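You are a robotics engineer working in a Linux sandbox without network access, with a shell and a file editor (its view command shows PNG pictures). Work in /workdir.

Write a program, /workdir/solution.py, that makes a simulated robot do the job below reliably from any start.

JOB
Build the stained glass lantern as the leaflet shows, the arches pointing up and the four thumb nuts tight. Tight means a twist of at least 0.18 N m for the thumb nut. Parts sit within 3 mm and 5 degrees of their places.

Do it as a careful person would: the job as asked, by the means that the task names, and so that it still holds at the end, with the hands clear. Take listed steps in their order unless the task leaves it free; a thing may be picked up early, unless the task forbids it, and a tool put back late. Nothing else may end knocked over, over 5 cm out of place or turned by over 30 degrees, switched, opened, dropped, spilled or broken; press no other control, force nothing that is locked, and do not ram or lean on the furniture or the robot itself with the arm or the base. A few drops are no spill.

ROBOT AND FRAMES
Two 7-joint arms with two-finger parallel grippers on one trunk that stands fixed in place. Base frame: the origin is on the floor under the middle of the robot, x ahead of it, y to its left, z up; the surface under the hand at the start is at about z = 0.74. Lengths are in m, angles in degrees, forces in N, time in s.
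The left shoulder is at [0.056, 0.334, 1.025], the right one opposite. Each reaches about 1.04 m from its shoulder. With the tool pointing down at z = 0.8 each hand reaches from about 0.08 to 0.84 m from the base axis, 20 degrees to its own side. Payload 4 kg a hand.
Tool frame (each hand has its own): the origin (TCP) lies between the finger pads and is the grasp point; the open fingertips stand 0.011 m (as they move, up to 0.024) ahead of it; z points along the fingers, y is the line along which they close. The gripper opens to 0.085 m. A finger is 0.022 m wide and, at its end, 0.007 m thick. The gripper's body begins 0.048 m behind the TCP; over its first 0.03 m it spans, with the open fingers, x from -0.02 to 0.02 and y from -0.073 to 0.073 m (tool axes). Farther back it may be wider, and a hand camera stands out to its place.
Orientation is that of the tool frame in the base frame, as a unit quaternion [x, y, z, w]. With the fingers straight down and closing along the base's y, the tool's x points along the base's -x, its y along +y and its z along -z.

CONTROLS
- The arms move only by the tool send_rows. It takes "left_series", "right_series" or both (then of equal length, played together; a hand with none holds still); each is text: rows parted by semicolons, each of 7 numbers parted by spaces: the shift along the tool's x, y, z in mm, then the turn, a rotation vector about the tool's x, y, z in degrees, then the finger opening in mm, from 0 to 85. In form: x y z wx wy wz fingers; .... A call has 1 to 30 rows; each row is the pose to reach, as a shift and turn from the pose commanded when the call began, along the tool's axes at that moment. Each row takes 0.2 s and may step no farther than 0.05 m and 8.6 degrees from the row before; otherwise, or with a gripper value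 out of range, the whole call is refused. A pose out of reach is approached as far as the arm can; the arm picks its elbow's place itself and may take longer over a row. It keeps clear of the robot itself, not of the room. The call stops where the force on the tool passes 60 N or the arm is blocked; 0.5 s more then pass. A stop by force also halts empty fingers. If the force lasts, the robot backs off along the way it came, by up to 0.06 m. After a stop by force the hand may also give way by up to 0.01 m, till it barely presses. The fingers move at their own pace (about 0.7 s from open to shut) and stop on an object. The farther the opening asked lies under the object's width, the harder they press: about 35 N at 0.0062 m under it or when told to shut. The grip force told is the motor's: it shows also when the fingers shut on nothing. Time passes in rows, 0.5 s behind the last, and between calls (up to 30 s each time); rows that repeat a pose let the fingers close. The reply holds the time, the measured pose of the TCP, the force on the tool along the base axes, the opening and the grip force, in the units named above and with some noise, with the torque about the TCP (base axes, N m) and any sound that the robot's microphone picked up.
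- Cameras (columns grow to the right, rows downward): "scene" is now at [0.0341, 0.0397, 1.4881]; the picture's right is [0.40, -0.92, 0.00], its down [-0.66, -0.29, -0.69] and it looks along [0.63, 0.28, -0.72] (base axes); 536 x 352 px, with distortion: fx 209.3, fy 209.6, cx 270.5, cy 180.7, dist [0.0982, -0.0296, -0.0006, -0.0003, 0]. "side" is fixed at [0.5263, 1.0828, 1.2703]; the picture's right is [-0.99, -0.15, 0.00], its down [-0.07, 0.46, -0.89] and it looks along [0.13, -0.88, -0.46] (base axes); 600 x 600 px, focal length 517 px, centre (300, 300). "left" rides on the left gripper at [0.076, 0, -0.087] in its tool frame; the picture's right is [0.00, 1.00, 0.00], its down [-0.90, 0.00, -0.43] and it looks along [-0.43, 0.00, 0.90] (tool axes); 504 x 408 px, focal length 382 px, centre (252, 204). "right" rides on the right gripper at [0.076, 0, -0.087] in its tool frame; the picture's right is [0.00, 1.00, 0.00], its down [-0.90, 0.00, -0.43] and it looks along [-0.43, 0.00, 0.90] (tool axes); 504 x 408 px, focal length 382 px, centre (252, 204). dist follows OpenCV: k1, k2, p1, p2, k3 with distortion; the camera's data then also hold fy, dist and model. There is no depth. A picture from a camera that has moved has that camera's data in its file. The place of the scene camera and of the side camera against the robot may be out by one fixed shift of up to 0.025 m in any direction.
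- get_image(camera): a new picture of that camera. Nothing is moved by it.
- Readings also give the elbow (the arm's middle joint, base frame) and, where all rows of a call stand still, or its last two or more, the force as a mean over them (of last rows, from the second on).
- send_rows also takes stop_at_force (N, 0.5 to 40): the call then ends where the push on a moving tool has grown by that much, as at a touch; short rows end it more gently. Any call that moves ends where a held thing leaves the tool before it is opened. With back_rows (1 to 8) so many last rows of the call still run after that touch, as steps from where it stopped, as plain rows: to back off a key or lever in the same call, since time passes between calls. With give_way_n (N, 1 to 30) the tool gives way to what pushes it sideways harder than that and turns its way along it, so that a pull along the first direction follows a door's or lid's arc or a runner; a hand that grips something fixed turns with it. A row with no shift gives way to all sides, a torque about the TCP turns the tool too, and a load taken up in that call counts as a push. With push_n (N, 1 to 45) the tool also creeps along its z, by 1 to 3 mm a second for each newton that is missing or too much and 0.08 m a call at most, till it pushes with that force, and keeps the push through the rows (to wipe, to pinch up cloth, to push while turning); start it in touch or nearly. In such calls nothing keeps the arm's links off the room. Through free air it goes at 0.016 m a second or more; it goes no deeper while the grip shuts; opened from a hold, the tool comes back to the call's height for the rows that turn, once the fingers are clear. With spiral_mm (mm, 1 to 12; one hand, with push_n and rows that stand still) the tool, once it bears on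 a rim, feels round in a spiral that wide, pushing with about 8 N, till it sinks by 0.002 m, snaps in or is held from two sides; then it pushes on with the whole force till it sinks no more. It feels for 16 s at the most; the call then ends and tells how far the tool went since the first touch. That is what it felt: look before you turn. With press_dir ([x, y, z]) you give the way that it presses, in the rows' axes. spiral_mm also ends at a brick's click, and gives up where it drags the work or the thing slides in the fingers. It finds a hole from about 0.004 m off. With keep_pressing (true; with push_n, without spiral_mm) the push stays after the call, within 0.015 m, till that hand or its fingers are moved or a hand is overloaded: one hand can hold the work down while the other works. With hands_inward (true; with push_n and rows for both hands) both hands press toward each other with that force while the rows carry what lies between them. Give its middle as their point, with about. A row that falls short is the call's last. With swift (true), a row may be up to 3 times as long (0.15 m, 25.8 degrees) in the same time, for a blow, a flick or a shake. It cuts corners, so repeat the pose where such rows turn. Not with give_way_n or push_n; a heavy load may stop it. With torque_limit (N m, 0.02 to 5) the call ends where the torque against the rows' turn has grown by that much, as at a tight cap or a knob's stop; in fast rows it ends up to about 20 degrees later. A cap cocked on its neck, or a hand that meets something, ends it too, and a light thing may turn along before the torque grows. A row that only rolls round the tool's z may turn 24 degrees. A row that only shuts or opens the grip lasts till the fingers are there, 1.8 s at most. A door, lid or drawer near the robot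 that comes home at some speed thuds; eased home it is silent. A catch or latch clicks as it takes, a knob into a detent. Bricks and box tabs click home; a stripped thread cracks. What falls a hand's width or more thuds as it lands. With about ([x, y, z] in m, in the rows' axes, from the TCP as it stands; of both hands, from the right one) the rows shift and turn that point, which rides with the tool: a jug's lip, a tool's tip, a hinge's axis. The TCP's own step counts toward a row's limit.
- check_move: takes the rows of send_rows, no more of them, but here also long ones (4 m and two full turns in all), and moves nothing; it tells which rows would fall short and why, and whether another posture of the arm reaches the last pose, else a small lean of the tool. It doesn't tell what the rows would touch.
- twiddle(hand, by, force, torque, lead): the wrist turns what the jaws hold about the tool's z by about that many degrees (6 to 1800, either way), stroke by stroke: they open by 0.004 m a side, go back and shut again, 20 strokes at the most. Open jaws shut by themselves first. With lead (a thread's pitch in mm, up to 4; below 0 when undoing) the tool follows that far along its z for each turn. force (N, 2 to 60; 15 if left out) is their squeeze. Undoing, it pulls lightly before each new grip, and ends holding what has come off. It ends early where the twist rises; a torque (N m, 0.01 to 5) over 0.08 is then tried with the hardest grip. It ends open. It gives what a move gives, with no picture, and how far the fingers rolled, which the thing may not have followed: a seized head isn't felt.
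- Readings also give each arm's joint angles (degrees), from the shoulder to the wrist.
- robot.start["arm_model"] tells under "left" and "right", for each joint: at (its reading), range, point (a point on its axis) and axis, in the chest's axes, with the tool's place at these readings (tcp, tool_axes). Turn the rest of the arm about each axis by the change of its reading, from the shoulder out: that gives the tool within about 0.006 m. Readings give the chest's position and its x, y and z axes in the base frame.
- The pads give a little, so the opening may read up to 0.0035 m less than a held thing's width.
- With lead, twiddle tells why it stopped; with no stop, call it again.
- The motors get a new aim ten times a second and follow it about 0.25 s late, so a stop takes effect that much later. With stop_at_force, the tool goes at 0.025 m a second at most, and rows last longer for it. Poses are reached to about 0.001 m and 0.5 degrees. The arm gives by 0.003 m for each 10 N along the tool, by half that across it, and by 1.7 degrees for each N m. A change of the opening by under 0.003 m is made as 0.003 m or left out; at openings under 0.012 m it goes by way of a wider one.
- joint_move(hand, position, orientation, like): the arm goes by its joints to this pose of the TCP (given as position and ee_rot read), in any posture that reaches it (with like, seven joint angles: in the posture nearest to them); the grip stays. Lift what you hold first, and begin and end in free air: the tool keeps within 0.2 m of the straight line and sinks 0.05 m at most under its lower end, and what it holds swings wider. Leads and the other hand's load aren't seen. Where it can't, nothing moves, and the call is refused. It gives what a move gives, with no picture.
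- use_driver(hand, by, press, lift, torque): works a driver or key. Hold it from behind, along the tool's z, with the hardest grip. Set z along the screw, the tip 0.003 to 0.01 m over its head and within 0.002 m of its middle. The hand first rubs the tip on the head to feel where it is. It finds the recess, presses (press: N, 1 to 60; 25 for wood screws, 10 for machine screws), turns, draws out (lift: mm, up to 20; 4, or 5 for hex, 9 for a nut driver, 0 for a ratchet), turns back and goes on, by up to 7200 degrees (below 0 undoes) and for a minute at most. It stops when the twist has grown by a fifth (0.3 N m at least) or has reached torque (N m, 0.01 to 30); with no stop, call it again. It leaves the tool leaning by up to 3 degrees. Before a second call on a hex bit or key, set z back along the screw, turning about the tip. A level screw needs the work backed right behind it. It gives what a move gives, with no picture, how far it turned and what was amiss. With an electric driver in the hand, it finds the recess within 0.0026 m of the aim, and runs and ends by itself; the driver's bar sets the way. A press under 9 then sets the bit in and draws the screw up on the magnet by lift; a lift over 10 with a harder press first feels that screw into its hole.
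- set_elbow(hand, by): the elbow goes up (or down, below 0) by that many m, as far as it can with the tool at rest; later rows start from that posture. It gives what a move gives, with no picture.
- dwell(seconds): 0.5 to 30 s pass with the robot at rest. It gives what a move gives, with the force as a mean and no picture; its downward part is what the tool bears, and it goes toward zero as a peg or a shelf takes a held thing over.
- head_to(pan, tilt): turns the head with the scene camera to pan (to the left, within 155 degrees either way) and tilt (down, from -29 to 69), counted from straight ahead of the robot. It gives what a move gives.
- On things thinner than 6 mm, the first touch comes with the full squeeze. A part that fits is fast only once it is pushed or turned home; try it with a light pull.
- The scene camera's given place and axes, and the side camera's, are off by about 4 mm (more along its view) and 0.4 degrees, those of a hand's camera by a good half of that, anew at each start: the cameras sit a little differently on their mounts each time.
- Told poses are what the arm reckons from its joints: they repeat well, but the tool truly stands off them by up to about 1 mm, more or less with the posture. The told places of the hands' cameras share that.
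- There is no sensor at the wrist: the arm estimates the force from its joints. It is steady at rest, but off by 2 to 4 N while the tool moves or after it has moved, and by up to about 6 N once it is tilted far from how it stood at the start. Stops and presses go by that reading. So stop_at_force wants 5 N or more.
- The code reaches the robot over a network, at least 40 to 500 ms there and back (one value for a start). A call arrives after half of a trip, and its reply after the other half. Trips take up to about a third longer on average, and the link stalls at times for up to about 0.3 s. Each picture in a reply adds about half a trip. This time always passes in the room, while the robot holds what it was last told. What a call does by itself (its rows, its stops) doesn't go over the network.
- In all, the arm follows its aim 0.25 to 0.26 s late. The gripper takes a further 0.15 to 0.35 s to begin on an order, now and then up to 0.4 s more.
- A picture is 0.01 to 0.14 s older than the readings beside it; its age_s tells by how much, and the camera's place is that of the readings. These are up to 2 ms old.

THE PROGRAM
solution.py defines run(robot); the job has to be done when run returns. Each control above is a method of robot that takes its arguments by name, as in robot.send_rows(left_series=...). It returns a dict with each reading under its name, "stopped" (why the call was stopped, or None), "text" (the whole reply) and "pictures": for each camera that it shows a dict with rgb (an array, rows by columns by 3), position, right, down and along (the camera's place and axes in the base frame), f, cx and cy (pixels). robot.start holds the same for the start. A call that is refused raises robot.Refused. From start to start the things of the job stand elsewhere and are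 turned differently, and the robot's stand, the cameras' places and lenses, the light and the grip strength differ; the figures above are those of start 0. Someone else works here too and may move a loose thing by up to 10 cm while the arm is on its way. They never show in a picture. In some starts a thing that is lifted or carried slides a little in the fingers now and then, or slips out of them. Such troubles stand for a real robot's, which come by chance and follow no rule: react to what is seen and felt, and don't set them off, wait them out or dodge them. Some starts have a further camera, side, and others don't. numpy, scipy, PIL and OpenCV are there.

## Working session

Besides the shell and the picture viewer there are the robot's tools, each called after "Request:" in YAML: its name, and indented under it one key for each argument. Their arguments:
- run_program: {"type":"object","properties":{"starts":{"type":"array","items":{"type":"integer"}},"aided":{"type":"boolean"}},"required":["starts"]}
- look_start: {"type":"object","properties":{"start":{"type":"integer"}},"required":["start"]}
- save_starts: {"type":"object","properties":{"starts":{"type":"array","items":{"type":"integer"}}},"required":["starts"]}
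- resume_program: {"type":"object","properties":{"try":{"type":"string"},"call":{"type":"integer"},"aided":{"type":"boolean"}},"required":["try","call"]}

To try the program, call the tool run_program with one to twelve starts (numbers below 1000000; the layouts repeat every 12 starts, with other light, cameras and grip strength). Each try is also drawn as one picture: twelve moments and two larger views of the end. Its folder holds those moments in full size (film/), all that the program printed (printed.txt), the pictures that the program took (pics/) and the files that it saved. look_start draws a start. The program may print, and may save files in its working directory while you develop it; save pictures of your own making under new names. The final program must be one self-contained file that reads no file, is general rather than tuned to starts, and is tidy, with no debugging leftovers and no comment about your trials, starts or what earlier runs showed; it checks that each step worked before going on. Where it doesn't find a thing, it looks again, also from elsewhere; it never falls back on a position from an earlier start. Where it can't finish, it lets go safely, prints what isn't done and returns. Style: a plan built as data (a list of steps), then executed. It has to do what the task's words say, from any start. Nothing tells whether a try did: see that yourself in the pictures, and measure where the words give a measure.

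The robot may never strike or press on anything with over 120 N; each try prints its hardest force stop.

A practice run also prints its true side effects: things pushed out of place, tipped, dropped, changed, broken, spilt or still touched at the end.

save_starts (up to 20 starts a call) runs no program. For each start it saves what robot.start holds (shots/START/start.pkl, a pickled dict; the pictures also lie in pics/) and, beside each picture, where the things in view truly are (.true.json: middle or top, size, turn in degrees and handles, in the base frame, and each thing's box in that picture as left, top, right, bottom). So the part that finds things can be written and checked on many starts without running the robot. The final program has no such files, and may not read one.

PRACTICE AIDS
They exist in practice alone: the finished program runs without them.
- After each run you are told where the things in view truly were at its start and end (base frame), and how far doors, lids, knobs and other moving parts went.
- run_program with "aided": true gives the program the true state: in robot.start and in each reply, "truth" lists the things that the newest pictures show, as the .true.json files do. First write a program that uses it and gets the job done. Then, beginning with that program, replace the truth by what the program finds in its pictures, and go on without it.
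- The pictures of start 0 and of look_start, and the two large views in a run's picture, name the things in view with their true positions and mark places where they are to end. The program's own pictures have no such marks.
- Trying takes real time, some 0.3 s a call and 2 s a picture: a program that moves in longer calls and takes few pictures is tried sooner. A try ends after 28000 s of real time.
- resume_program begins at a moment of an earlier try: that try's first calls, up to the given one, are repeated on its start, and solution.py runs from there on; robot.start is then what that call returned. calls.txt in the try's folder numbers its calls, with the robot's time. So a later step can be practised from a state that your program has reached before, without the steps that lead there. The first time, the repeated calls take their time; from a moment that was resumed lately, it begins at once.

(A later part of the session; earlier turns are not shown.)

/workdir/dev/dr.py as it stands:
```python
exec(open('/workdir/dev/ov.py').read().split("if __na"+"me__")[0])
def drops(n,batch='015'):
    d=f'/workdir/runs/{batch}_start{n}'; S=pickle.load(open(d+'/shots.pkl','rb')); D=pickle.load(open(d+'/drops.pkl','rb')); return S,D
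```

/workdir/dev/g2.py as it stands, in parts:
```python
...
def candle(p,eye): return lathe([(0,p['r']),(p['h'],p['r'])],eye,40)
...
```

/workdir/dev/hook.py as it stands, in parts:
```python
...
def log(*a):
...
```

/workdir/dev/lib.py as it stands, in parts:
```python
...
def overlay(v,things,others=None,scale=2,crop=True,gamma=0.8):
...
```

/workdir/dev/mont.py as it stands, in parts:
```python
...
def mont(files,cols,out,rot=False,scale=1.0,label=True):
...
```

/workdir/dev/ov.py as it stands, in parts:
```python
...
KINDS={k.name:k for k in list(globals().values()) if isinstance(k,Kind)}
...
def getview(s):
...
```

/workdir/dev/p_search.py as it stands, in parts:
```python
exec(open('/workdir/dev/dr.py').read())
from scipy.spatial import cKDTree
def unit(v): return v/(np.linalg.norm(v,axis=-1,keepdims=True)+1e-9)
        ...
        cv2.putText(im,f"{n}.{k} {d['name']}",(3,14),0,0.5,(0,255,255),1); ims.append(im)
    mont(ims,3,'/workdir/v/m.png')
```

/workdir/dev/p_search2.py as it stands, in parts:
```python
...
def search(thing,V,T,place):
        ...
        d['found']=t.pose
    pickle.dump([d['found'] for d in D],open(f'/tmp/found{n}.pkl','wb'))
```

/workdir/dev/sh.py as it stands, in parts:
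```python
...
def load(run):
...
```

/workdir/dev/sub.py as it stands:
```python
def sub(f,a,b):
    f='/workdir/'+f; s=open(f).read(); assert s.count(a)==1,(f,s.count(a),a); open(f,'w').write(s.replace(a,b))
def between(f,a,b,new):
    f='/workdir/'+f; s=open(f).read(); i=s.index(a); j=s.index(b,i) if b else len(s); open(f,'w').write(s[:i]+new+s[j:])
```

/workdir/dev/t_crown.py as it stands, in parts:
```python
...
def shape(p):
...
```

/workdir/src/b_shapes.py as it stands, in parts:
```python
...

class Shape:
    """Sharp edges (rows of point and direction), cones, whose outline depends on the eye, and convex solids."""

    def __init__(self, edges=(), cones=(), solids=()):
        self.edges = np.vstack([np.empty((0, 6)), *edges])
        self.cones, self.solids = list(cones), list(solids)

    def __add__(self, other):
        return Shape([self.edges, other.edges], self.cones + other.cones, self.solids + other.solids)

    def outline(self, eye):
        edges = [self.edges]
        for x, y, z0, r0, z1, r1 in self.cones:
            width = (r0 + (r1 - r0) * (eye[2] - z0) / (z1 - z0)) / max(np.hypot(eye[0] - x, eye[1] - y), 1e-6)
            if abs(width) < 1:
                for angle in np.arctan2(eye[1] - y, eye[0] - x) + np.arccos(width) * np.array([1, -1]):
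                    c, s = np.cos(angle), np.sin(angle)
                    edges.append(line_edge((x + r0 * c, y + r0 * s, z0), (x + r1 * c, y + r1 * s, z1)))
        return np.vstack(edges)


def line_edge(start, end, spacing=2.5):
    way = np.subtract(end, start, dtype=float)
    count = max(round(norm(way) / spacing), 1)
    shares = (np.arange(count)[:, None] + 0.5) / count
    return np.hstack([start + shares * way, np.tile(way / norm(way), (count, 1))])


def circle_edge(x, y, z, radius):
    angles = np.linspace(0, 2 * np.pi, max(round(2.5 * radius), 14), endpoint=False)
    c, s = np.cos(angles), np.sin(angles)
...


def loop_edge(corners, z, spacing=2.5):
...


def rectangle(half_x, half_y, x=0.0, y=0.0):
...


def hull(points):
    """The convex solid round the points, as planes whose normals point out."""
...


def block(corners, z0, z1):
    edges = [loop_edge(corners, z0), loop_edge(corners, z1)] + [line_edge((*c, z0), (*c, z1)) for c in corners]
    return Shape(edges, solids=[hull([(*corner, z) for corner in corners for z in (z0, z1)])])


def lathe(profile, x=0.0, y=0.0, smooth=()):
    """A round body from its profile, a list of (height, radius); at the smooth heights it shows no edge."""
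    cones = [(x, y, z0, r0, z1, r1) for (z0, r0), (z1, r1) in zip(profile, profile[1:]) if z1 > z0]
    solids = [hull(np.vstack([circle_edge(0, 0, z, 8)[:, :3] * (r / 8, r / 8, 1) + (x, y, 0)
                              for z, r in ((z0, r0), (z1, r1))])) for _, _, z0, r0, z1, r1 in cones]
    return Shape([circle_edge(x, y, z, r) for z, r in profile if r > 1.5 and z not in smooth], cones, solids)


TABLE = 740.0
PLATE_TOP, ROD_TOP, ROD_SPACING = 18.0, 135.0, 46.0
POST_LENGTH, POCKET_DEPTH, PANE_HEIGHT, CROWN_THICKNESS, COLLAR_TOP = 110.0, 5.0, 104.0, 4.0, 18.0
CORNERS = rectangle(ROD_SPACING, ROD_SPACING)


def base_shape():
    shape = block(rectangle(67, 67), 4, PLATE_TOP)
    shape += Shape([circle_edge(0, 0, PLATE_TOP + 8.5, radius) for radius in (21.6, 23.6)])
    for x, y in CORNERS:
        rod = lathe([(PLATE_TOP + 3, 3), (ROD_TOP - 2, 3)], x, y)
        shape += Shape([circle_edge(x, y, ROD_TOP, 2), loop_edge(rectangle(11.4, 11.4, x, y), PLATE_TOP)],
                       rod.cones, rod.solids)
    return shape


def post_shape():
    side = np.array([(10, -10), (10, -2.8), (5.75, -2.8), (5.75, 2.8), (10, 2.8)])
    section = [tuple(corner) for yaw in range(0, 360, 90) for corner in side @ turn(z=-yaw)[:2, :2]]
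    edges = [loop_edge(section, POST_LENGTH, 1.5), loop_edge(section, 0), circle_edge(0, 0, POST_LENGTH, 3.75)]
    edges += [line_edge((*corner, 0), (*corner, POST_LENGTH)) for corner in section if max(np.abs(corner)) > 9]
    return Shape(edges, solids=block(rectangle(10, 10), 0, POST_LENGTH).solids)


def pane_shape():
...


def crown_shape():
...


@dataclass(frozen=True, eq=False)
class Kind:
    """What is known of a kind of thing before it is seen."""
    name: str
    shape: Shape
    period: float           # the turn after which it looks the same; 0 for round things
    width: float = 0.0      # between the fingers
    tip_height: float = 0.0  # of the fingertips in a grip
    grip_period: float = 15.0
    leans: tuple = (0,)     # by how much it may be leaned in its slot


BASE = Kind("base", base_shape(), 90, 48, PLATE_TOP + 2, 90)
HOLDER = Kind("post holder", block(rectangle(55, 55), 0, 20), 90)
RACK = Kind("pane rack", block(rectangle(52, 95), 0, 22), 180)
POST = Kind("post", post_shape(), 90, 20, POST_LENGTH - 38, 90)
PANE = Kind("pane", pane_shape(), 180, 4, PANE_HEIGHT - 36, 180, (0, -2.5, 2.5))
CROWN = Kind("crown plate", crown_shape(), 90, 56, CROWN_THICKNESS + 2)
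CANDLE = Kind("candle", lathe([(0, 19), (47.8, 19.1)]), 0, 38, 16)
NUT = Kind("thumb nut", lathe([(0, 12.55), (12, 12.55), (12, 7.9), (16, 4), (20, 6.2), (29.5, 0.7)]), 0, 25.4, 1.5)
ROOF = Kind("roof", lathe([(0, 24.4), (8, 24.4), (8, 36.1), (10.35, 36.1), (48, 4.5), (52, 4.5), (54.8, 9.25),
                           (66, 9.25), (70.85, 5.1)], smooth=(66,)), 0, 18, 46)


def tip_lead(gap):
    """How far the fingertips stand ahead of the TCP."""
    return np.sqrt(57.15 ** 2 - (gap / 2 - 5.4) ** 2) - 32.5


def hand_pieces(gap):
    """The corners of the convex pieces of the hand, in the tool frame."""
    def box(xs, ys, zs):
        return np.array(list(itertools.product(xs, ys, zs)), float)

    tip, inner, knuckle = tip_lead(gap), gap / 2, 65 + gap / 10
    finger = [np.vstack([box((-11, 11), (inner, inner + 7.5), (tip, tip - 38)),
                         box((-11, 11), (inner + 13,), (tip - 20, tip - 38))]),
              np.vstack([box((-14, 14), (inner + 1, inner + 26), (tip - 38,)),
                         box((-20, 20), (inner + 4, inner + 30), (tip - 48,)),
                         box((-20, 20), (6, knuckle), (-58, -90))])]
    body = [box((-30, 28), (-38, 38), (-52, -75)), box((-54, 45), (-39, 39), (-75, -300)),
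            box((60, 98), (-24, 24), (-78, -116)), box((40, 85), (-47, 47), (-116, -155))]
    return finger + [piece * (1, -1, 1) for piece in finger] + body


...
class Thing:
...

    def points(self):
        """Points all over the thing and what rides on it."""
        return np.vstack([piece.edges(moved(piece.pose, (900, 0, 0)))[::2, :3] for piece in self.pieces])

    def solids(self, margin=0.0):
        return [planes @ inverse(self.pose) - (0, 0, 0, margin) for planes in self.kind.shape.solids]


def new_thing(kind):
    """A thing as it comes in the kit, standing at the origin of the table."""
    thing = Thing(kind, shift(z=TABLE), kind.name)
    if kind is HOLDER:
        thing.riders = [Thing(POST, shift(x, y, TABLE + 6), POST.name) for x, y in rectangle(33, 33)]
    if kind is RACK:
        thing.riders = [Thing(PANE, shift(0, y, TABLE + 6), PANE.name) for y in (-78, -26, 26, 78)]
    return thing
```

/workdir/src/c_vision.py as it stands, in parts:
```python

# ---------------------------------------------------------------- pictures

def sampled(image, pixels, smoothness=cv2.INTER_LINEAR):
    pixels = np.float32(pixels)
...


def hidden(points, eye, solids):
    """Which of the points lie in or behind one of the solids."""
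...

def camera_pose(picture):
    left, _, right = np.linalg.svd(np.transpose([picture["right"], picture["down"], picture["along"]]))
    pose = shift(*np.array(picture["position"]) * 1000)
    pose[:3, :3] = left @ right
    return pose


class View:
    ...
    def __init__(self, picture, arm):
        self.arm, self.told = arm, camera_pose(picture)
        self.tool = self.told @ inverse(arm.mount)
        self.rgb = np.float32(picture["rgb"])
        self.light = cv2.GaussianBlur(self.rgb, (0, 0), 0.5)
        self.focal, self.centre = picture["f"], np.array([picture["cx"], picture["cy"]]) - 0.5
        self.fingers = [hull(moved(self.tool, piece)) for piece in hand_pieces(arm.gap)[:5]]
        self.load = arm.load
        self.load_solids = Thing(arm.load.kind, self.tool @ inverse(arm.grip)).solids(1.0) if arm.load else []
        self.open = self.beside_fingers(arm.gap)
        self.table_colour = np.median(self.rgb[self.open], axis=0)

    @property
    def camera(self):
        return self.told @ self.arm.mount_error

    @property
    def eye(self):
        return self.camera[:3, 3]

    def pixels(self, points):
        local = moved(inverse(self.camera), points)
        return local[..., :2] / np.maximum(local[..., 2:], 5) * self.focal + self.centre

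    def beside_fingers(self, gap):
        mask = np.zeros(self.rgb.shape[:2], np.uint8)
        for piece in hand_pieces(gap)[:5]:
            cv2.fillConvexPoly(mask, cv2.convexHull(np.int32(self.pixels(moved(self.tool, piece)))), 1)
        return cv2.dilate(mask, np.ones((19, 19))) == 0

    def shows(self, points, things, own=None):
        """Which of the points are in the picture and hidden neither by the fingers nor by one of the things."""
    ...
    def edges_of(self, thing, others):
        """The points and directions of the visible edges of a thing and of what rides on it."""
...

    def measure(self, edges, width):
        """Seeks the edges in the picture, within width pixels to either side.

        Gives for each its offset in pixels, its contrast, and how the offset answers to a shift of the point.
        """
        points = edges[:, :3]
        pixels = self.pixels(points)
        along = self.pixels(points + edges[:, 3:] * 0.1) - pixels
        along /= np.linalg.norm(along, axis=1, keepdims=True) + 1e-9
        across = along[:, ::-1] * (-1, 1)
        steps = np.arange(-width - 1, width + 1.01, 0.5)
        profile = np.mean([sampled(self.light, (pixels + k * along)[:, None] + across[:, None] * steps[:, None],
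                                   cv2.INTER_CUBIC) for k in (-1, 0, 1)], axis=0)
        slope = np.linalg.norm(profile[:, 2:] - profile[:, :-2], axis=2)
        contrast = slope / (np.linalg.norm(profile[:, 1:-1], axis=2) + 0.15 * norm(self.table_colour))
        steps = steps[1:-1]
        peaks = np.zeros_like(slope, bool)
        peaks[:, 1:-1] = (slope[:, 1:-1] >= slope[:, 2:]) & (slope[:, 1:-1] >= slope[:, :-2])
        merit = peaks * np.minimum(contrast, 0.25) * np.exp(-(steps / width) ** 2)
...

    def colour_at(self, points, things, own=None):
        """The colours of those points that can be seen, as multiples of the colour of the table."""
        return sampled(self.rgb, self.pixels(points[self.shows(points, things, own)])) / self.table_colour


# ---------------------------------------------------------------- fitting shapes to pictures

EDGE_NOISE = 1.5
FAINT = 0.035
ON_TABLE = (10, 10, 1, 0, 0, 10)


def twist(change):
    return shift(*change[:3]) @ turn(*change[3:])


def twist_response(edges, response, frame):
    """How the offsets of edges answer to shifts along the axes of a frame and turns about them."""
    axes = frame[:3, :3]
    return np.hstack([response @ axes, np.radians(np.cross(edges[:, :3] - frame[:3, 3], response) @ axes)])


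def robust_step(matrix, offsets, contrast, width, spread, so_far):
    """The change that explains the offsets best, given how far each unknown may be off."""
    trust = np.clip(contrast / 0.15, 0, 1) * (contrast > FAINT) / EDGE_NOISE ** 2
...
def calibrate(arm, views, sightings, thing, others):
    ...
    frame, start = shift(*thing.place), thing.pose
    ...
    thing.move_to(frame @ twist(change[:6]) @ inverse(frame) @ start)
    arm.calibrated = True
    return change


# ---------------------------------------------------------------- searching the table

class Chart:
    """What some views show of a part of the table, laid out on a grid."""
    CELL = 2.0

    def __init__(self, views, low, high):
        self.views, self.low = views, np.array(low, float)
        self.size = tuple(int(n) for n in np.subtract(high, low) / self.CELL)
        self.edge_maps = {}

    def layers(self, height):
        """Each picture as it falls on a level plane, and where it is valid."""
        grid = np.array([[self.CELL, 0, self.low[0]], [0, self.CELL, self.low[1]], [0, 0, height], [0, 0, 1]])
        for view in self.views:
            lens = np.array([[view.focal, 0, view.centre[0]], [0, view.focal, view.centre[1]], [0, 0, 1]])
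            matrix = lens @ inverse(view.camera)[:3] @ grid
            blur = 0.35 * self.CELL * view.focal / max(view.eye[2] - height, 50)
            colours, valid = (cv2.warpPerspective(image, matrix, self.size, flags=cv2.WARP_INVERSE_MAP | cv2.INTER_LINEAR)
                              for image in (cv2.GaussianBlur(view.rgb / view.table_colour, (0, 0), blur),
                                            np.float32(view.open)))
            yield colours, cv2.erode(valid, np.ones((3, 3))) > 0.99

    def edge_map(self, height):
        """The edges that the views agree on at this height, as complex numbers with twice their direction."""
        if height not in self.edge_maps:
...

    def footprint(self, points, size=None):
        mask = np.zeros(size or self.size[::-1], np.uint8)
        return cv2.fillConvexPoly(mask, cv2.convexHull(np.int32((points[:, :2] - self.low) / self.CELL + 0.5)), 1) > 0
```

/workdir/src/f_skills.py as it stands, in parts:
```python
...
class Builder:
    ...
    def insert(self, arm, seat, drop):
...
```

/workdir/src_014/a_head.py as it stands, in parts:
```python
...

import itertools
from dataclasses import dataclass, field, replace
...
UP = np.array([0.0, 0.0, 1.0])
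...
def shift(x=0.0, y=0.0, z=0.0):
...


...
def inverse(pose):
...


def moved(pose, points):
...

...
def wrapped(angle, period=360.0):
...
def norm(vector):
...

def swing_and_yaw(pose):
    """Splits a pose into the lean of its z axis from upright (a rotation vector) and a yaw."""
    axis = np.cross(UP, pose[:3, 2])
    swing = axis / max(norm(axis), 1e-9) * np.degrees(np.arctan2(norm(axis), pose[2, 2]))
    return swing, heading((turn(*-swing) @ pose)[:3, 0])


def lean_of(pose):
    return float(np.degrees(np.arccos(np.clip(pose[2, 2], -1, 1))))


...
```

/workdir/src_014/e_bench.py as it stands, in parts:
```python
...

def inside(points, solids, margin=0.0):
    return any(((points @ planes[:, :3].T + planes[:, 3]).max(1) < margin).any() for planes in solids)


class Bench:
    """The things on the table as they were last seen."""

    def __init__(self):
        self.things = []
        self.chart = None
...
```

```bash
cd /workdir && python3 - <<'EOF'
import re,glob,numpy as np
R={}
for f in sorted(glob.glob('runs/014*/log.txt')):
    L=open(f).read().split('\n')
    for i,l in enumerate(L):
        if l.startswith('   inspect'):
            g=re.match(r'   fit v(\d+) (\D+) (\d\.\d+) n (\d+)',L[i-1]); e=np.array(re.search(r'array\(\[(.*?)\]',l)[1].split(','),float)
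            R.setdefault(g[2].split()[-1],[]).append((f[14:16],int(g[1]),float(g[3]),int(g[4]),e))
for k,v in R.items():
    s=np.array([x[2] for x in v]); E=np.abs([x[4] for x in v])
    print(k,len(v),'sup',np.percentile(s,[0,10,50]).round(2),'n',min(x[3] for x in v),'err p90',np.percentile(E,90,axis=0).round(1),'max',E.max(0).round(1))
    print('    worst',[(x[0],x[1],x[2],x[4][:3].round(1).tolist()) for x in sorted(v,key=lambda x:x[2])[:5]])
EOF
grep -h ">> twiddle" runs/013*/log.txt runs/012*/log.txt | cut -c1-170 | head -12; grep -h "twiddle" runs/013_start4*/calls.txt | head -2 | cut -c1-600
grep -h "lower" runs/014*/log.txt | awk '{print $2, $3, $4}' | tr -d "('," | awk '$1>20{d=$1-$3; printf "%.1f ", d}' | tr ' ' '\n' | sort -n | tr '\n' ' '
```

```text
candle 10 sup [0.68 0.71 0.77] n 132 err p90 [0.8 0.7 1.4 0.3 0.3 0. ] max [0.9 0.7 1.5 0.3 0.4 0. ]
    worst [('56', 32, 0.68, [0.8, -0.1, 1.3]), ('52', 32, 0.71, [0.6, -0.7, 1.4]), ('57', 30, 0.73, [0.6, 0.4, 0.9]), ('51', 33, 0.76, [0.4, -0.7, 1.5]), ('58', 30, 0.77, [0.7, 0.3, 0.8])]
post 37 sup [0.56 0.61 0.75] n 110 err p90 [0.5 0.5 1.6 0.2 0.3 0.5] max [1.  0.6 1.8 0.4 0.3 0.9]
    worst [('56', 50, 0.56, [-0.2, -0.3, -0.3]), ('54', 37, 0.59, [0.4, 0.3, -0.8]), ('54', 43, 0.6, [-0.2, -0.6, -1.4]), ('56', 44, 0.6, [-0.0, -0.5, -0.9]), ('51', 52, 0.62, [-0.2, 0.1, -0.5])]
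pane 29 sup [0.44 0.81 0.94] n 54 err p90 [0.  0.3 0.3 0.2 0.  0.3] max [0.  0.4 0.3 0.3 0.  0.8]
    worst [('51', 73, 0.44, [0.0, 0.4, 0.0]), ('56', 67, 0.63, [0.0, -0.1, 0.0]), ('49', 80, 0.81, [0.0, 0.2, -0.2]), ('56', 93, 0.81, [-0.0, 0.3, -0.2]), ('57', 67, 0.84, [-0.0, -0.0, -0.2])]
plate 7 sup [0.77 0.78 0.85] n 297 err p90 [0.6 0.2 0.2 0.4 0.2 0.3] max [0.8 0.3 0.4 0.5 0.4 0.4]
    worst [('56', 100, 0.77, [0.8, -0.2, 0.4]), ('59', 84, 0.78, [-0.1, 0.3, -0.1]), ('57', 96, 0.81, [-0.1, 0.2, 0.1]), ('48', 106, 0.85, [0.4, -0.1, 0.1]), ('49', 94, 0.86, [0.2, -0.0, 0.1])]
nut 28 sup [0.28 0.72 0.88] n 73 err p90 [1.5 1.6 1.8 0.2 0.2 0. ] max [1.8 1.8 1.8 0.2 0.2 0. ]
    worst [('56', 109, 0.28, [0.7, 0.4, -0.3]), ('49', 123, 0.31, [-0.9, -0.4, -0.4]), ('56', 134, 0.72, [0.4, 1.0, 1.2]), ('56', 143, 0.72, [1.8, -0.2, 1.7]), ('49', 113, 0.75, [0.7, 1.6, 1.6])]
roof 5 sup [0.7  0.7  0.79] n 202 err p90 [0.4 0.2 1.  0.3 0.6 0. ] max [0.4 0.3 1.  0.4 0.7 0. ]
    worst [('59', 128, 0.7, [-0.4, 0.3, 0.8]), ('49', 155, 0.71, [0.1, 0.1, 0.6]), ('57', 159, 0.79, [-0.4, 0.1, 0.9]), ('58', 145, 0.91, [-0.0, -0.0, 0.6]), ('54', 166, 0.94, [-0.1, 0.0, 1.0])]
   >> twiddle None 140.0 [0.599, 0.1524, 0.8978] t 778.9
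   >> twiddle None 140.0 [0.6917, 0.1507, 0.9009] t 860.1
   >> twiddle None 140.0 [0.6944, 0.2418, 0.8984] t 943.3
   >> twiddle None 140.0 [0.6027, 0.245, 0.8981] t 1030.7
   >> twiddle None 140.0 [0.4938, 0.1107, 0.8984] t 724.5
   >> twiddle None 140.0 [0.5487, 0.0377, 0.8989] t 773.6
   >> twiddle None 140.0 [0.6235, 0.0929, 0.8981] t 854.3
   >> twiddle None 140.0 [0.5672, 0.166, 0.8979] t 942.5
   >> twiddle None 140.0 [0.5951, 0.1761, 0.8991] t 615.7
   >> twiddle None 140.0 [0.6203, 0.0875, 0.8982] t 702.0
   >> twiddle None 140.0 [0.7083, 0.1111, 0.899] t 807.2
   >> twiddle None | time: 647.8 / left_position: [0.5951, 0.0312, 0.8965] / left_ee_rot: [0.283, 0.959, 0.0, 0.006] / left_force: [0.4, -0.4, 0.6] / left_mean force: [0.
301 615.7 s twiddle
336 702.0 s twiddle
-0.7 -0.5 -0.4 -0.4 -0.4 -0.4 -0.4 -0.3 -0.3 -0.3 -0.3 -0.2 -0.2 -0.2 -0.2 -0.2 -0.2 -0.2 0.0 0.0 0.0 0.0 0.0 0.0 0.0 0.1 0.1 0.1 0.1 0.1 0.1 0.1 0.1 0.1 0.1 0.2 0.2 0.2 0.2 0.2 0.2 0.2 0.2 0.3 0.3 0.3 0.3 0.3 0.3 0.3 0.5 0.5 0.5 0.5 0.5 0.6 0.7 0.8 0.8 0.9 0.9 1.0 1.1 1.2 64.7 75.0 78.4 85.7 94.5 97.3 
```

```bash
cd /workdir && python3 - <<'EOF'
exec(open('/workdir/dev/dr.py').read())
ims=[]
for n,k in ((0,4),(2,6),(9,6),(0,7),(1,9),(10,10)):
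    S,D=drops(n); P=pickle.load(open(f'/tmp/found{n}.pkl','rb'))[k]; t=Thing(KINDS[D[k]['kind']],P)
    for i in D[k]['views']:
        v,T=getview(S[i]); c=v.pixels(moved(P,(0,0,26)))
        im=overlay(v,[t],T+[t],3,False) if t.kind is ROOF and len(v.edges_of(t,T)) and i%2 else cv2.resize((255*(v.rgb[:,:,::-1]/255)**.8).astype(np.uint8),None,fx=3,fy=3,interpolation=cv2.INTER_CUBIC)
        ims.append(cv2.getRectSubPix(im,(270,230),tuple(float(x) for x in c*3)))
mont(ims,5,'/workdir/v/m.png')
EOF
```

```text
(no output)
```

View /workdir/v/m.png

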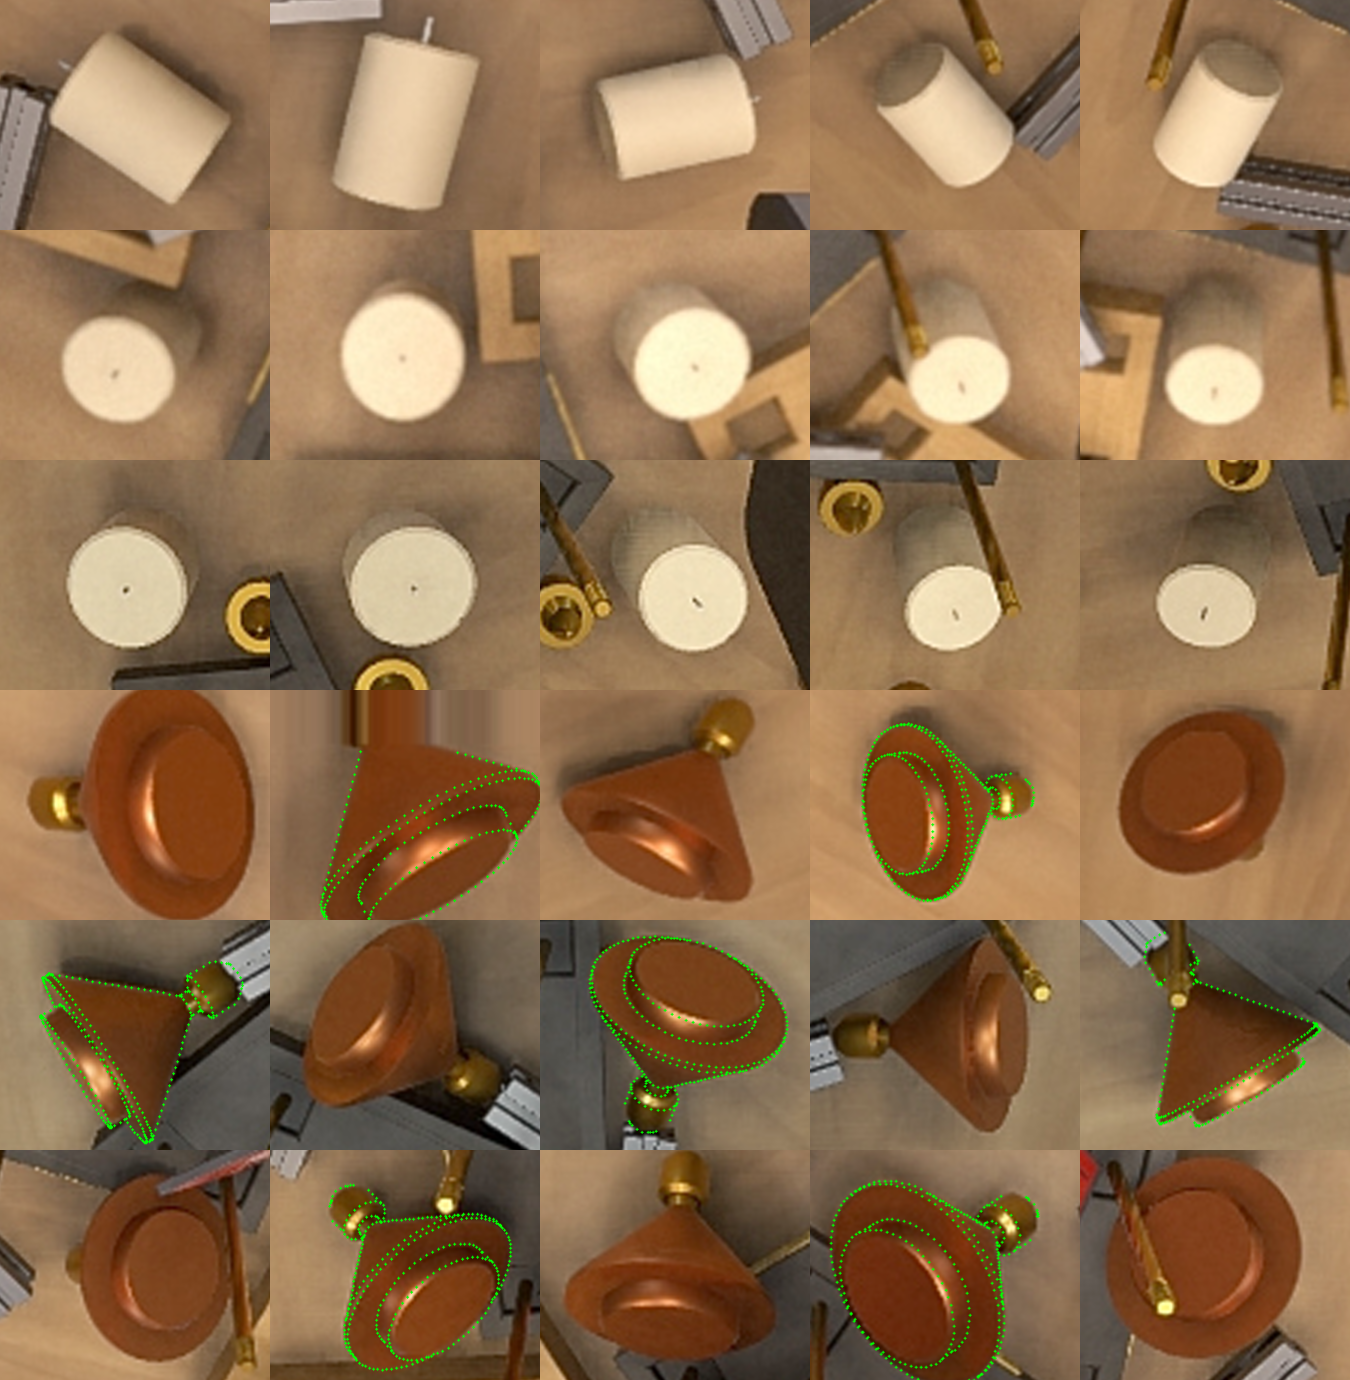

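```bash
cd /workdir && grep -h ">> twiddle" runs/01[0-3]*/log.txt | grep -v "None 140" | awk '{print substr($0,1,110) " ... " substr($0,length($0)-420)}' | tail -4; cat > /tmp/e3.py <<'EOF'
import sys; sys.path.insert(0,'/workdir/dev')
from sub import *
A='src/a_head.py'
between(A,'import itertools','\n\n# ------','''import heapq
import itertools
from dataclasses import dataclass, field, replace
from functools import cached_property, lru_cache

import cv2
import numpy as np
from scipy.optimize import linear_sum_assignment
from scipy.spatial import ConvexHull, cKDTree
from scipy.spatial.transform import Rotation


class Trouble(Exception):
    """A step did not work out; it may be tried again."""


class DeadEnd(Trouble):
    """A step cannot be done."""
''')
sub(A,'''def swing_and_yaw(pose):''','''def unit(vectors):
    return vectors / (np.linalg.norm(vectors, axis=-1, keepdims=True) + 1e-9)


def angle_between(one, other):
    return float(np.degrees(np.arctan2(norm(np.cross(one, other)), np.dot(one, other))))


def swing_and_yaw(pose):''')
between(A,'    axis = np.cross(UP, pose','    return swing,','    swing = unit(np.cross(UP, pose[:3, 2])) * lean_of(pose)\n')
sub(A,'return float(np.degrees(np.arccos(np.clip(pose[2, 2], -1, 1))))','return float(np.degrees(np.arctan2(np.hypot(*pose[:2, 2]), pose[2, 2])))')
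B='src/b_shapes.py'
between(B,'class Shape:','    def outline','''class Shape:
    """Sharp edges (rows of point and direction), cones, whose outline depends on the eye, and convex lumps."""

    def __init__(self, edges=(), cones=(), lumps=()):
        self.edges = np.vstack([np.empty((0, 6)), *edges])
        self.cones, self.lumps = list(cones), list(lumps)

    def __add__(self, other):
        return Shape([self.edges, other.edges], self.cones + other.cones, self.lumps + other.lumps)

    @cached_property
    def solids(self):
        return [hull(lump) for lump in self.lumps]

    @cached_property
    def corners(self):
        return np.vstack(self.lumps)

    @cached_property
    def skin(self):
        """Points all over the surface."""
        points = [self.corners, self.edges[:, :3]]
        for triangle in (lump[corners] for lump in self.lumps for corners in ConvexHull(lump).simplices):
            count = int(np.ptp(triangle, axis=0).max() / 3) + 1
            i, j = np.triu_indices(count + 1)
            points.append(np.column_stack([i, j - i, count - j]) @ triangle / count)
        points = np.vstack(points)
        return points[np.unique(np.round(points / 4), axis=0, return_index=True)[1]]

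''')
sub(B,'''    return Shape(edges, solids=[hull([(*corner, z) for corner in corners for z in (z0, z1)])])''',
'''    return Shape(edges, lumps=[np.array([(*corner, z) for corner in corners for z in (z0, z1)], float)])''')
between(B,'    solids = [hull(np.vstack([circle','\n\nTABLE','''    rim = circle_edge(0, 0, 0, 8)[:, :3] / 8
    lumps = [np.vstack([rim * r0 + (x, y, z0), rim * r1 + (x, y, z1)]) for _, _, z0, r0, z1, r1 in cones]
    return Shape([circle_edge(x, y, z, r) for z, r in profile if r > 1.5 and z not in smooth], cones, lumps)
''')
sub(B,'rod.cones, rod.solids)','rod.cones, rod.lumps)')
sub(B,'Shape(edges, solids=block(rectangle(10, 10), 0, POST_LENGTH).solids)','Shape(edges, lumps=block(rectangle(10, 10), 0, POST_LENGTH).lumps)')
sub(B,'''CORNERS = rectangle(ROD_SPACING, ROD_SPACING)
''','''CORNERS = rectangle(ROD_SPACING, ROD_SPACING)
WINDOW = [(-21, 13), (21, 13), (21, 62), (19, 72), (15, 80), (0, 92), (-15, 80), (-19, 72), (-21, 62)]
DIAMOND = [(0, 30.5), (13, 50.5), (0, 70.5), (-13, 50.5)]
PANE_LEADS = np.vstack([loop_edge(WINDOW, 0), loop_edge(DIAMOND, 0)])[:, [0, 2, 1, 3, 5, 4]]
''')
between(B,'@dataclass(frozen=True, eq=False)\nclass Kind','\n\ndef tip_lead','''@dataclass(frozen=True, eq=False)
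class Kind:
    """What is known of a kind of thing before it is seen."""
    name: str
    shape: Shape
    period: float               # the turn after which it looks the same; 0 for round things
    width: float = 0.0          # between the fingers, gripped from above
    tip_height: float = 0.0     # of the fingertips in that grip
    grip_period: float = 15.0
    leans: tuple = (0,)         # by how much it may be leaned in its slot
    lies_at: float = 90.0       # its lean when it has fallen over
    rises_from: float = 0.0     # the lean from which it rocks back upright
    slots: tuple = ()           # the kind and place of each thing that it carries in the kit


POST = Kind("post", post_shape(), 90, 20, POST_LENGTH - 38, 90)
PANE = Kind("pane", pane_shape(), 180, 4, PANE_HEIGHT - 36, 180, (0, -2.5, 2.5))
CROWN = Kind("crown plate", crown_shape(), 90, 56, CROWN_THICKNESS + 2)
CANDLE = Kind("candle", lathe([(0, 19), (48.5, 19.1)]), 0, 38, 16, rises_from=12)
NUT = Kind("thumb nut", lathe([(0, 12.55), (12, 12.55), (12, 7.9), (16, 4), (20, 6.2), (29.5, 0.7)]), 0, 25.4, 1.5,
           lies_at=123, rises_from=36)
ROOF = Kind("roof", lathe([(0, 24.4), (8, 24.4), (8, 36.1), (10.35, 36.1), (48, 4.5), (52, 4.5), (54.8, 9.25),
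                           (66, 9.25), (70.85, 5.1)], smooth=(66,)), 0, 18, 46, lies_at=116, rises_from=28)
BASE = Kind("base", base_shape(), 90, 48, PLATE_TOP + 2, 90)
HOLDER = Kind("post holder", block(rectangle(55, 55), 0, 20), 90,
              slots=[(POST, shift(x, y, 6)) for x, y in rectangle(33, 33)])
RACK = Kind("pane rack", block(rectangle(52, 95), 0, 22), 180,
            slots=[(PANE, shift(0, y, 6)) for y in (-78, -26, 26, 78)])
''')
between(B,'def hand_pieces','    def box','''@lru_cache(maxsize=64)
def hand_shape(gap):
    """The hand in the tool frame; its first five lumps are the fingers and the palm."""
''')
sub(B,'    return finger + [piece * (1, -1, 1) for piece in finger] + body','    return Shape(lumps=finger + [lump * (1, -1, 1) for lump in finger] + body)')
between(B,'    def points(self):','    def solids(self, margin','''    def points(self):
        """Points all over the thing and what rides on it."""
        return np.vstack([moved(piece.pose, piece.kind.shape.skin) for piece in self.pieces])

''')
sub(B,'''    @property
    def pieces(self):''','''    @property
    def middle(self):
        return moved(self.pose, self.kind.shape.corners[:, 2].max() / 2 * UP)

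    @property
    def lowest(self):
        return moved(self.pose, self.kind.shape.corners)[:, 2].min()

    @property
    def pieces(self):''')
between(B,'    thing = Thing(kind, shift(z=TABLE), kind.name)',None,'''    pose = shift(z=TABLE)
    return Thing(kind, pose, kind.name, [Thing(rider, pose @ slot, rider.name) for rider, slot in kind.slots])
''')
C='src/c_vision.py'
sub(C,'''        self.fingers = [hull(moved(self.tool, piece)) for piece in hand_pieces(arm.gap)[:5]]
''','''        fingers = [moved(self.tool, lump) for lump in hand_shape(arm.gap).lumps[:5]]
        self.fingers, self.open = [hull(lump) for lump in fingers], self.beside(fingers)
''')
sub(C,'''        self.open = self.beside_fingers(arm.gap)
''','')
between(C,'    def beside_fingers','        return cv2.dilate(mask','''    def beside(self, lumps):
        mask = np.zeros(self.rgb.shape[:2], np.uint8)
        for lump in lumps:
            cv2.fillConvexPoly(mask, cv2.convexHull(np.int32(self.pixels(lump))), 1)
''')
sub(C,'''        along = self.pixels(points + edges[:, 3:] * 0.1) - pixels
        along /= np.linalg.norm(along, axis=1, keepdims=True) + 1e-9
''','''        along = unit(self.pixels(points + edges[:, 3:] * 0.1) - pixels)
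''')
sub(C,'''        return sampled(self.rgb, self.pixels(points[self.shows(points, things, own)])) / self.table_colour
''','''        return sampled(self.rgb, self.pixels(points[self.shows(points, things, own)])) / self.table_colour

    def unexplained_edges(self, things):
        """The edges in the picture that belong to none of the things.

        Gives the ray to each, the normal of the plane through it and the eye, and a map of those normals.
        """
        tones = np.uint8(np.clip(50 * np.log2(self.light / self.table_colour + 0.15) + 150, 0, 255))
        known = np.zeros(self.open.shape, np.uint8)
        for thing in things:
            columns, rows = np.int32(self.pixels(self.edges_of(thing, things)[:, :3]) + 0.5).T
            known[rows, columns] = 1
        edges = (cv2.Canny(tones, 25, 50) > 0) & self.open & (cv2.dilate(known, np.ones((5, 5))) == 0)
        slope = cv2.Sobel(tones, cv2.CV_32F, 1, 0) + 1j * cv2.Sobel(tones, cv2.CV_32F, 0, 1)
        doubled = (slope ** 2).sum(2) * edges
        angle = np.arctan2(*(cv2.GaussianBlur(part, (0, 0), 1) for part in (doubled.imag, doubled.real))) / 2
        slant = (np.dstack(np.indices(edges.shape)[::-1]) - self.centre) / self.focal
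        rays = unit(np.dstack([slant, np.ones(edges.shape)])) @ self.camera[:3, :3].T
        normals = unit(np.cross(rays, np.dstack([-np.sin(angle), np.cos(angle), 0 * angle]) @ self.camera[:3, :3].T))
        nearness = np.exp(-(cv2.distanceTransform(np.uint8(~edges), cv2.DIST_L2, 5) / 2.5) ** 2)
        return rays[edges][::2], normals[edges][::2], np.float32(normals * nearness[..., None])
''')
sub(C,'''    arm.calibrated = True
    return change
''','''    arm.calibrated = True


def arch_score(pane, views, things):
    """How well the pale window of a pane is seen where it should be, for its pose."""
    grid = np.mgrid[-27:28:2, 10:96:2].reshape(2, -1).T.astype(float)
    inside_of = [[cv2.pointPolygonTest(np.float32(outline), point, False) > 0 for point in map(tuple, grid)]
                 for outline in (WINDOW, DIAMOND)]
    pale, score = np.float32(inside_of[0]) - inside_of[1], 0.0
    for view in views:
        facing = unit(moved(inverse(pane.pose), view.eye) - (0, 0, PANE_HEIGHT / 2))[1]
        points = moved(pane.pose, np.insert(grid, 1, 2.1 * np.sign(facing), axis=1))
        shown = view.shows(points, things, pane)
        if abs(facing) > 0.15 and 0.2 < np.mean(pale[shown] if shown.any() else 0) < 0.8:
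            paleness = sampled(view.rgb, view.pixels(points[shown])).min(1)
            score += np.nan_to_num(np.corrcoef(paleness, pale[shown])[0, 1]) * shown.mean()
    return score


def wick_score(candle, views, things):
    """Above 0 if a wick is seen on the top of a candle, below 0 if none is, and 0 if the top is hidden."""
    specks = []
    for view in views:
        plain = cv2.medianBlur(view.rgb, 5).mean(2)
        speck = cv2.dilate(np.abs(view.rgb.mean(2) - plain) / (plain + 20), np.ones((5, 5)))
        wick = moved(candle.pose, [(0, 0, 53), (0, 0, 56)])
        specks += list(sampled(speck, view.pixels(wick[view.shows(wick, things, candle)])))
    return np.median(specks) - 0.05 if specks else 0.0
''')
sub(C,'''    def footprint(self, points, size=None):
        mask = np.zeros(size or self.size[::-1], np.uint8)
        return cv2.fillConvexPoly(mask, cv2.convexHull(np.int32((points[:, :2] - self.low) / self.CELL + 0.5)), 1) > 0
''','''    def footprint(self, points, size=None):
        mask = np.zeros(size or self.size[::-1], np.uint8)
        return cv2.fillConvexPoly(mask, cv2.convexHull(np.int32((points[:, :2] - self.low) / self.CELL + 0.5)), 1) > 0

    def read(self, layer, places):
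        return sampled(np.float32(layer), (places[..., :2] - self.low) / self.CELL)


def edges_in_space(views, things):
    """Points and directions of the edges that several views agree on and that belong to none of the things."""
    found, heights, edges = [view.unexplained_edges(things) for view in views], TABLE + np.arange(0, 220, 2.0), []
    for view, (rays, normals, _) in zip(views, found):
        points = view.eye + rays[:, None] * ((heights - view.eye[2]) / rays[:, 2:])[..., None]
        level, votes, doubled = np.cross(rays, normals), 0, 0.02
        for other, (_, _, normal_map) in zip(views, found):
            if other is not view:
                seen = sampled(normal_map, other.pixels(points), cv2.INTER_NEAREST)
                crossing = np.einsum("ijk,ik->ij", seen, rays + 1j * level)
                votes, doubled = votes + (seen ** 2).sum(2) - 6 * np.abs(crossing) ** 2, doubled + crossing ** 2
        votes += 6 * (np.abs(doubled) - 0.02)
        best = np.arange(len(rays)), votes.argmax(1)
        slope = np.angle(doubled[best])[:, None] / 2
        edges.append(np.hstack([points[best], level * np.cos(slope) - rays * np.sin(slope)])[votes[best] > 1.5])
    edges = np.vstack(edges)
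    return edges[~inside(edges[:, :3], [planes for thing in things for planes in thing.solids(2.5)])]


class Matcher:
    """Matches a kind of thing, any way up, to edges in space."""

    def __init__(self, kind, edges):
        self.kind, self.edges, self.tree = kind, edges, cKDTree(edges[:, :3])
        self.random = np.random.default_rng(0)
        outline = kind.shape.outline(np.array([900.0, 0, 30]))
        self.model = self.random.permutation(np.vstack([outline, PANE_LEADS]) if kind is PANE else outline)
        self.middle = self.model[:, :3].mean(0)
        self.model[:, :3] -= self.middle
        self.size = np.linalg.norm(self.model[:, :3], axis=1).max()

    def rate(self, axes, places, count, reach):
        """For each of many poses: the share of so many points of the model that have a like edge within reach."""
        points, ways = (np.einsum("nij,kj->nki", axes, part) for part in np.hsplit(self.model[:count], 2))
        points += places[:, None]
        distance, nearest = self.tree.query(points, distance_upper_bound=reach)
        alike = (self.edges[nearest % len(self.edges), 3:] * ways).sum(2) ** 4
        return np.mean(alike * (1 - np.minimum(distance / reach, 1) ** 2), 1) * (points[..., 2].min(1) > TABLE - reach)

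    def rating(self, pose):
        return self.rate(pose[None, :3, :3], moved(pose, self.middle)[None], 300, 3)[0]

    def likely_poses(self, count, samples=150000):
        """Lays random edges of the model on random edges in space, and betters the poses that match best."""
        def drawn(edges):
            edges = self.random.choice(edges, samples)
            way = edges[:, 3:] * self.random.choice((-1, 1), (samples, 1))
            across = unit(np.cross(way, self.random.normal(size=way.shape)))
            return edges[:, :3], np.stack([way, across, np.cross(way, across)], 2)

        (there, axes_there), (here, axes_here) = drawn(self.edges), drawn(self.model)
        axes = axes_there @ axes_here.transpose(0, 2, 1)
        places, reach = there - np.einsum("nij,nj->ni", axes, here), min(self.size / 8 + 2, 7)
        for points, kept in ((14, 8000), (70, 400)):
            best = np.argsort(-self.rate(axes, places, points, reach))[:kept]
            axes, places = axes[best], places[best]
        for step in (4, 2, 1):
            rates = self.rate(axes, places, 100, min(reach, 2 + step))
            for turns, shifts in self.random.normal(size=(10, 2, *places.shape)) * step:
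                trial = Rotation.from_rotvec(0.7 * turns / self.size).as_matrix() @ axes, places + 0.5 * shifts
                new_rates = self.rate(*trial, 100, min(reach, 2 + step))
                better = new_rates > rates
                axes[better], places[better], rates[better] = trial[0][better], trial[1][better], new_rates[better]
        poses = []
        for i in np.argsort(-rates):
            pose = shift(*places[i] - axes[i] @ self.middle)
            pose[:3, :3] = axes[i]
            if len(poses) < count and not any(alike(self.kind, pose, other, reach, 20) for other in poses):
                poses.append(pose)
        return poses
''')
sub(C,'''def camera_pose(picture):''','''def inside(points, solids, margin=0.0):
    """Which of the points lie in one of the solids."""
    result = np.zeros(len(points), bool)
    for planes in solids:
        result |= (points @ planes[:, :3].T + planes[:, 3]).max(1) < margin
    return result


def camera_pose(picture):''')
sub(B,'''def new_thing(kind):''','''def alike(kind, pose, other, distance, angle):
    """Whether two poses of a thing agree, but for turns that leave it looking the same."""
    error, middle = inverse(other) @ pose, Thing(kind, np.eye(4)).middle
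    spin = wrapped(swing_and_yaw(error)[1], kind.period) if kind.period else 0
    return norm(moved(error, middle) - middle) < distance and max(lean_of(error), abs(spin)) < angle


def new_thing(kind):''')
EOF
python3 /tmp/e3.py && python3 -c "
exec(open('/workdir/dev/lib.py').read())
for k in (BASE,RACK,HOLDER,POST,PANE,CROWN,CANDLE,NUT,ROOF): print(k.name,len(k.shape.skin))
print(len(hand_shape(85).skin))"
```

```text
   >> twiddle the twist at the wrist rose to the torque asked for | time: 1263.5 / left_position: [0.4001, 0.5 ... 0.35, -0.24, -0.18] / right_finger_gap: 0.0384 / right_gripper_force: 0.0 / right_joint angles: [42.6, 50.8, -7.4, 55.8, 6.3, 73.3, -11.4] / right_elbow: [0.3041, -0.1139, 1.2911] / chest position: [-0.0001, -0.0001, 1.0247] / chest axes: [[1.0, 0.0, 0.0], [0.0, 1.0, 0.0], [0.0, 0.0, 1.0]] / head pan, tilt: [13.9, 57.7] / fingers rolled: 541.0 / strokes: 6 / stopped: the twist at the wrist rose to the torque asked for
   >> twiddle None | time: 1397.3 / left_position: [0.504, 0.0265, 0.8964] / left_ee_rot: [0.404, 0.915, 0.007 ...  right_mean force: [-1.24, 1.63, -0.56] / right_wrist_torque: [-0.53, -0.21, 0.04] / right_finger_gap: 0.0853 / right_gripper_force: 0.0 / right_joint angles: [-29.9, 10.3, -0.6, 85.3, 0.0, 84.2, 29.3] / right_elbow: [0.1231, -0.3721, 1.4389] / chest position: [-0.0001, -0.0001, 1.0247] / chest axes: [[1.0, 0.0, 0.0], [0.0, 1.0, 0.0], [0.0, 0.0, 1.0]] / head pan, tilt: [13.9, 57.7] / fingers rolled: 920.0 / strokes: 6
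   >> twiddle None | time: 1457.2 / left_position: [0.5038, 0.0265, 0.895] / left_ee_rot: [0.408, 0.913, 0.007 ...  right_mean force: [-0.68, 3.15, -0.33] / right_wrist_torque: [-0.65, -0.03, 0.08] / right_finger_gap: 0.0853 / right_gripper_force: 0.1 / right_joint angles: [-29.9, 10.3, -0.6, 85.3, 0.0, 84.2, 29.3] / right_elbow: [0.1231, -0.3721, 1.4389] / chest position: [-0.0001, -0.0001, 1.0247] / chest axes: [[1.0, 0.0, 0.0], [0.0, 1.0, 0.0], [0.0, 0.0, 1.0]] / head pan, tilt: [13.9, 57.7] / fingers rolled: 720.0 / strokes: 5
   >> twiddle the twist at the wrist rose to the torque asked for | time: 1511.2 / left_position: [0.504, 0.02 ... -0.47, -0.43, 0.05] / right_finger_gap: 0.0853 / right_gripper_force: 0.1 / right_joint angles: [-29.9, 10.3, -0.6, 85.3, 0.0, 84.2, 29.3] / right_elbow: [0.1231, -0.3721, 1.4389] / chest position: [-0.0001, -0.0001, 1.0247] / chest axes: [[1.0, 0.0, 0.0], [0.0, 1.0, 0.0], [0.0, 0.0, 1.0]] / head pan, tilt: [13.9, 57.7] / fingers rolled: 502.0 / strokes: 5 / stopped: the twist at the wrist rose to the torque asked for
base 3268
pane rack 3386
post holder 2130
post 569
pane 567
crown plate 2195
candle 542
thumb nut 173
roof 1229
10515
```

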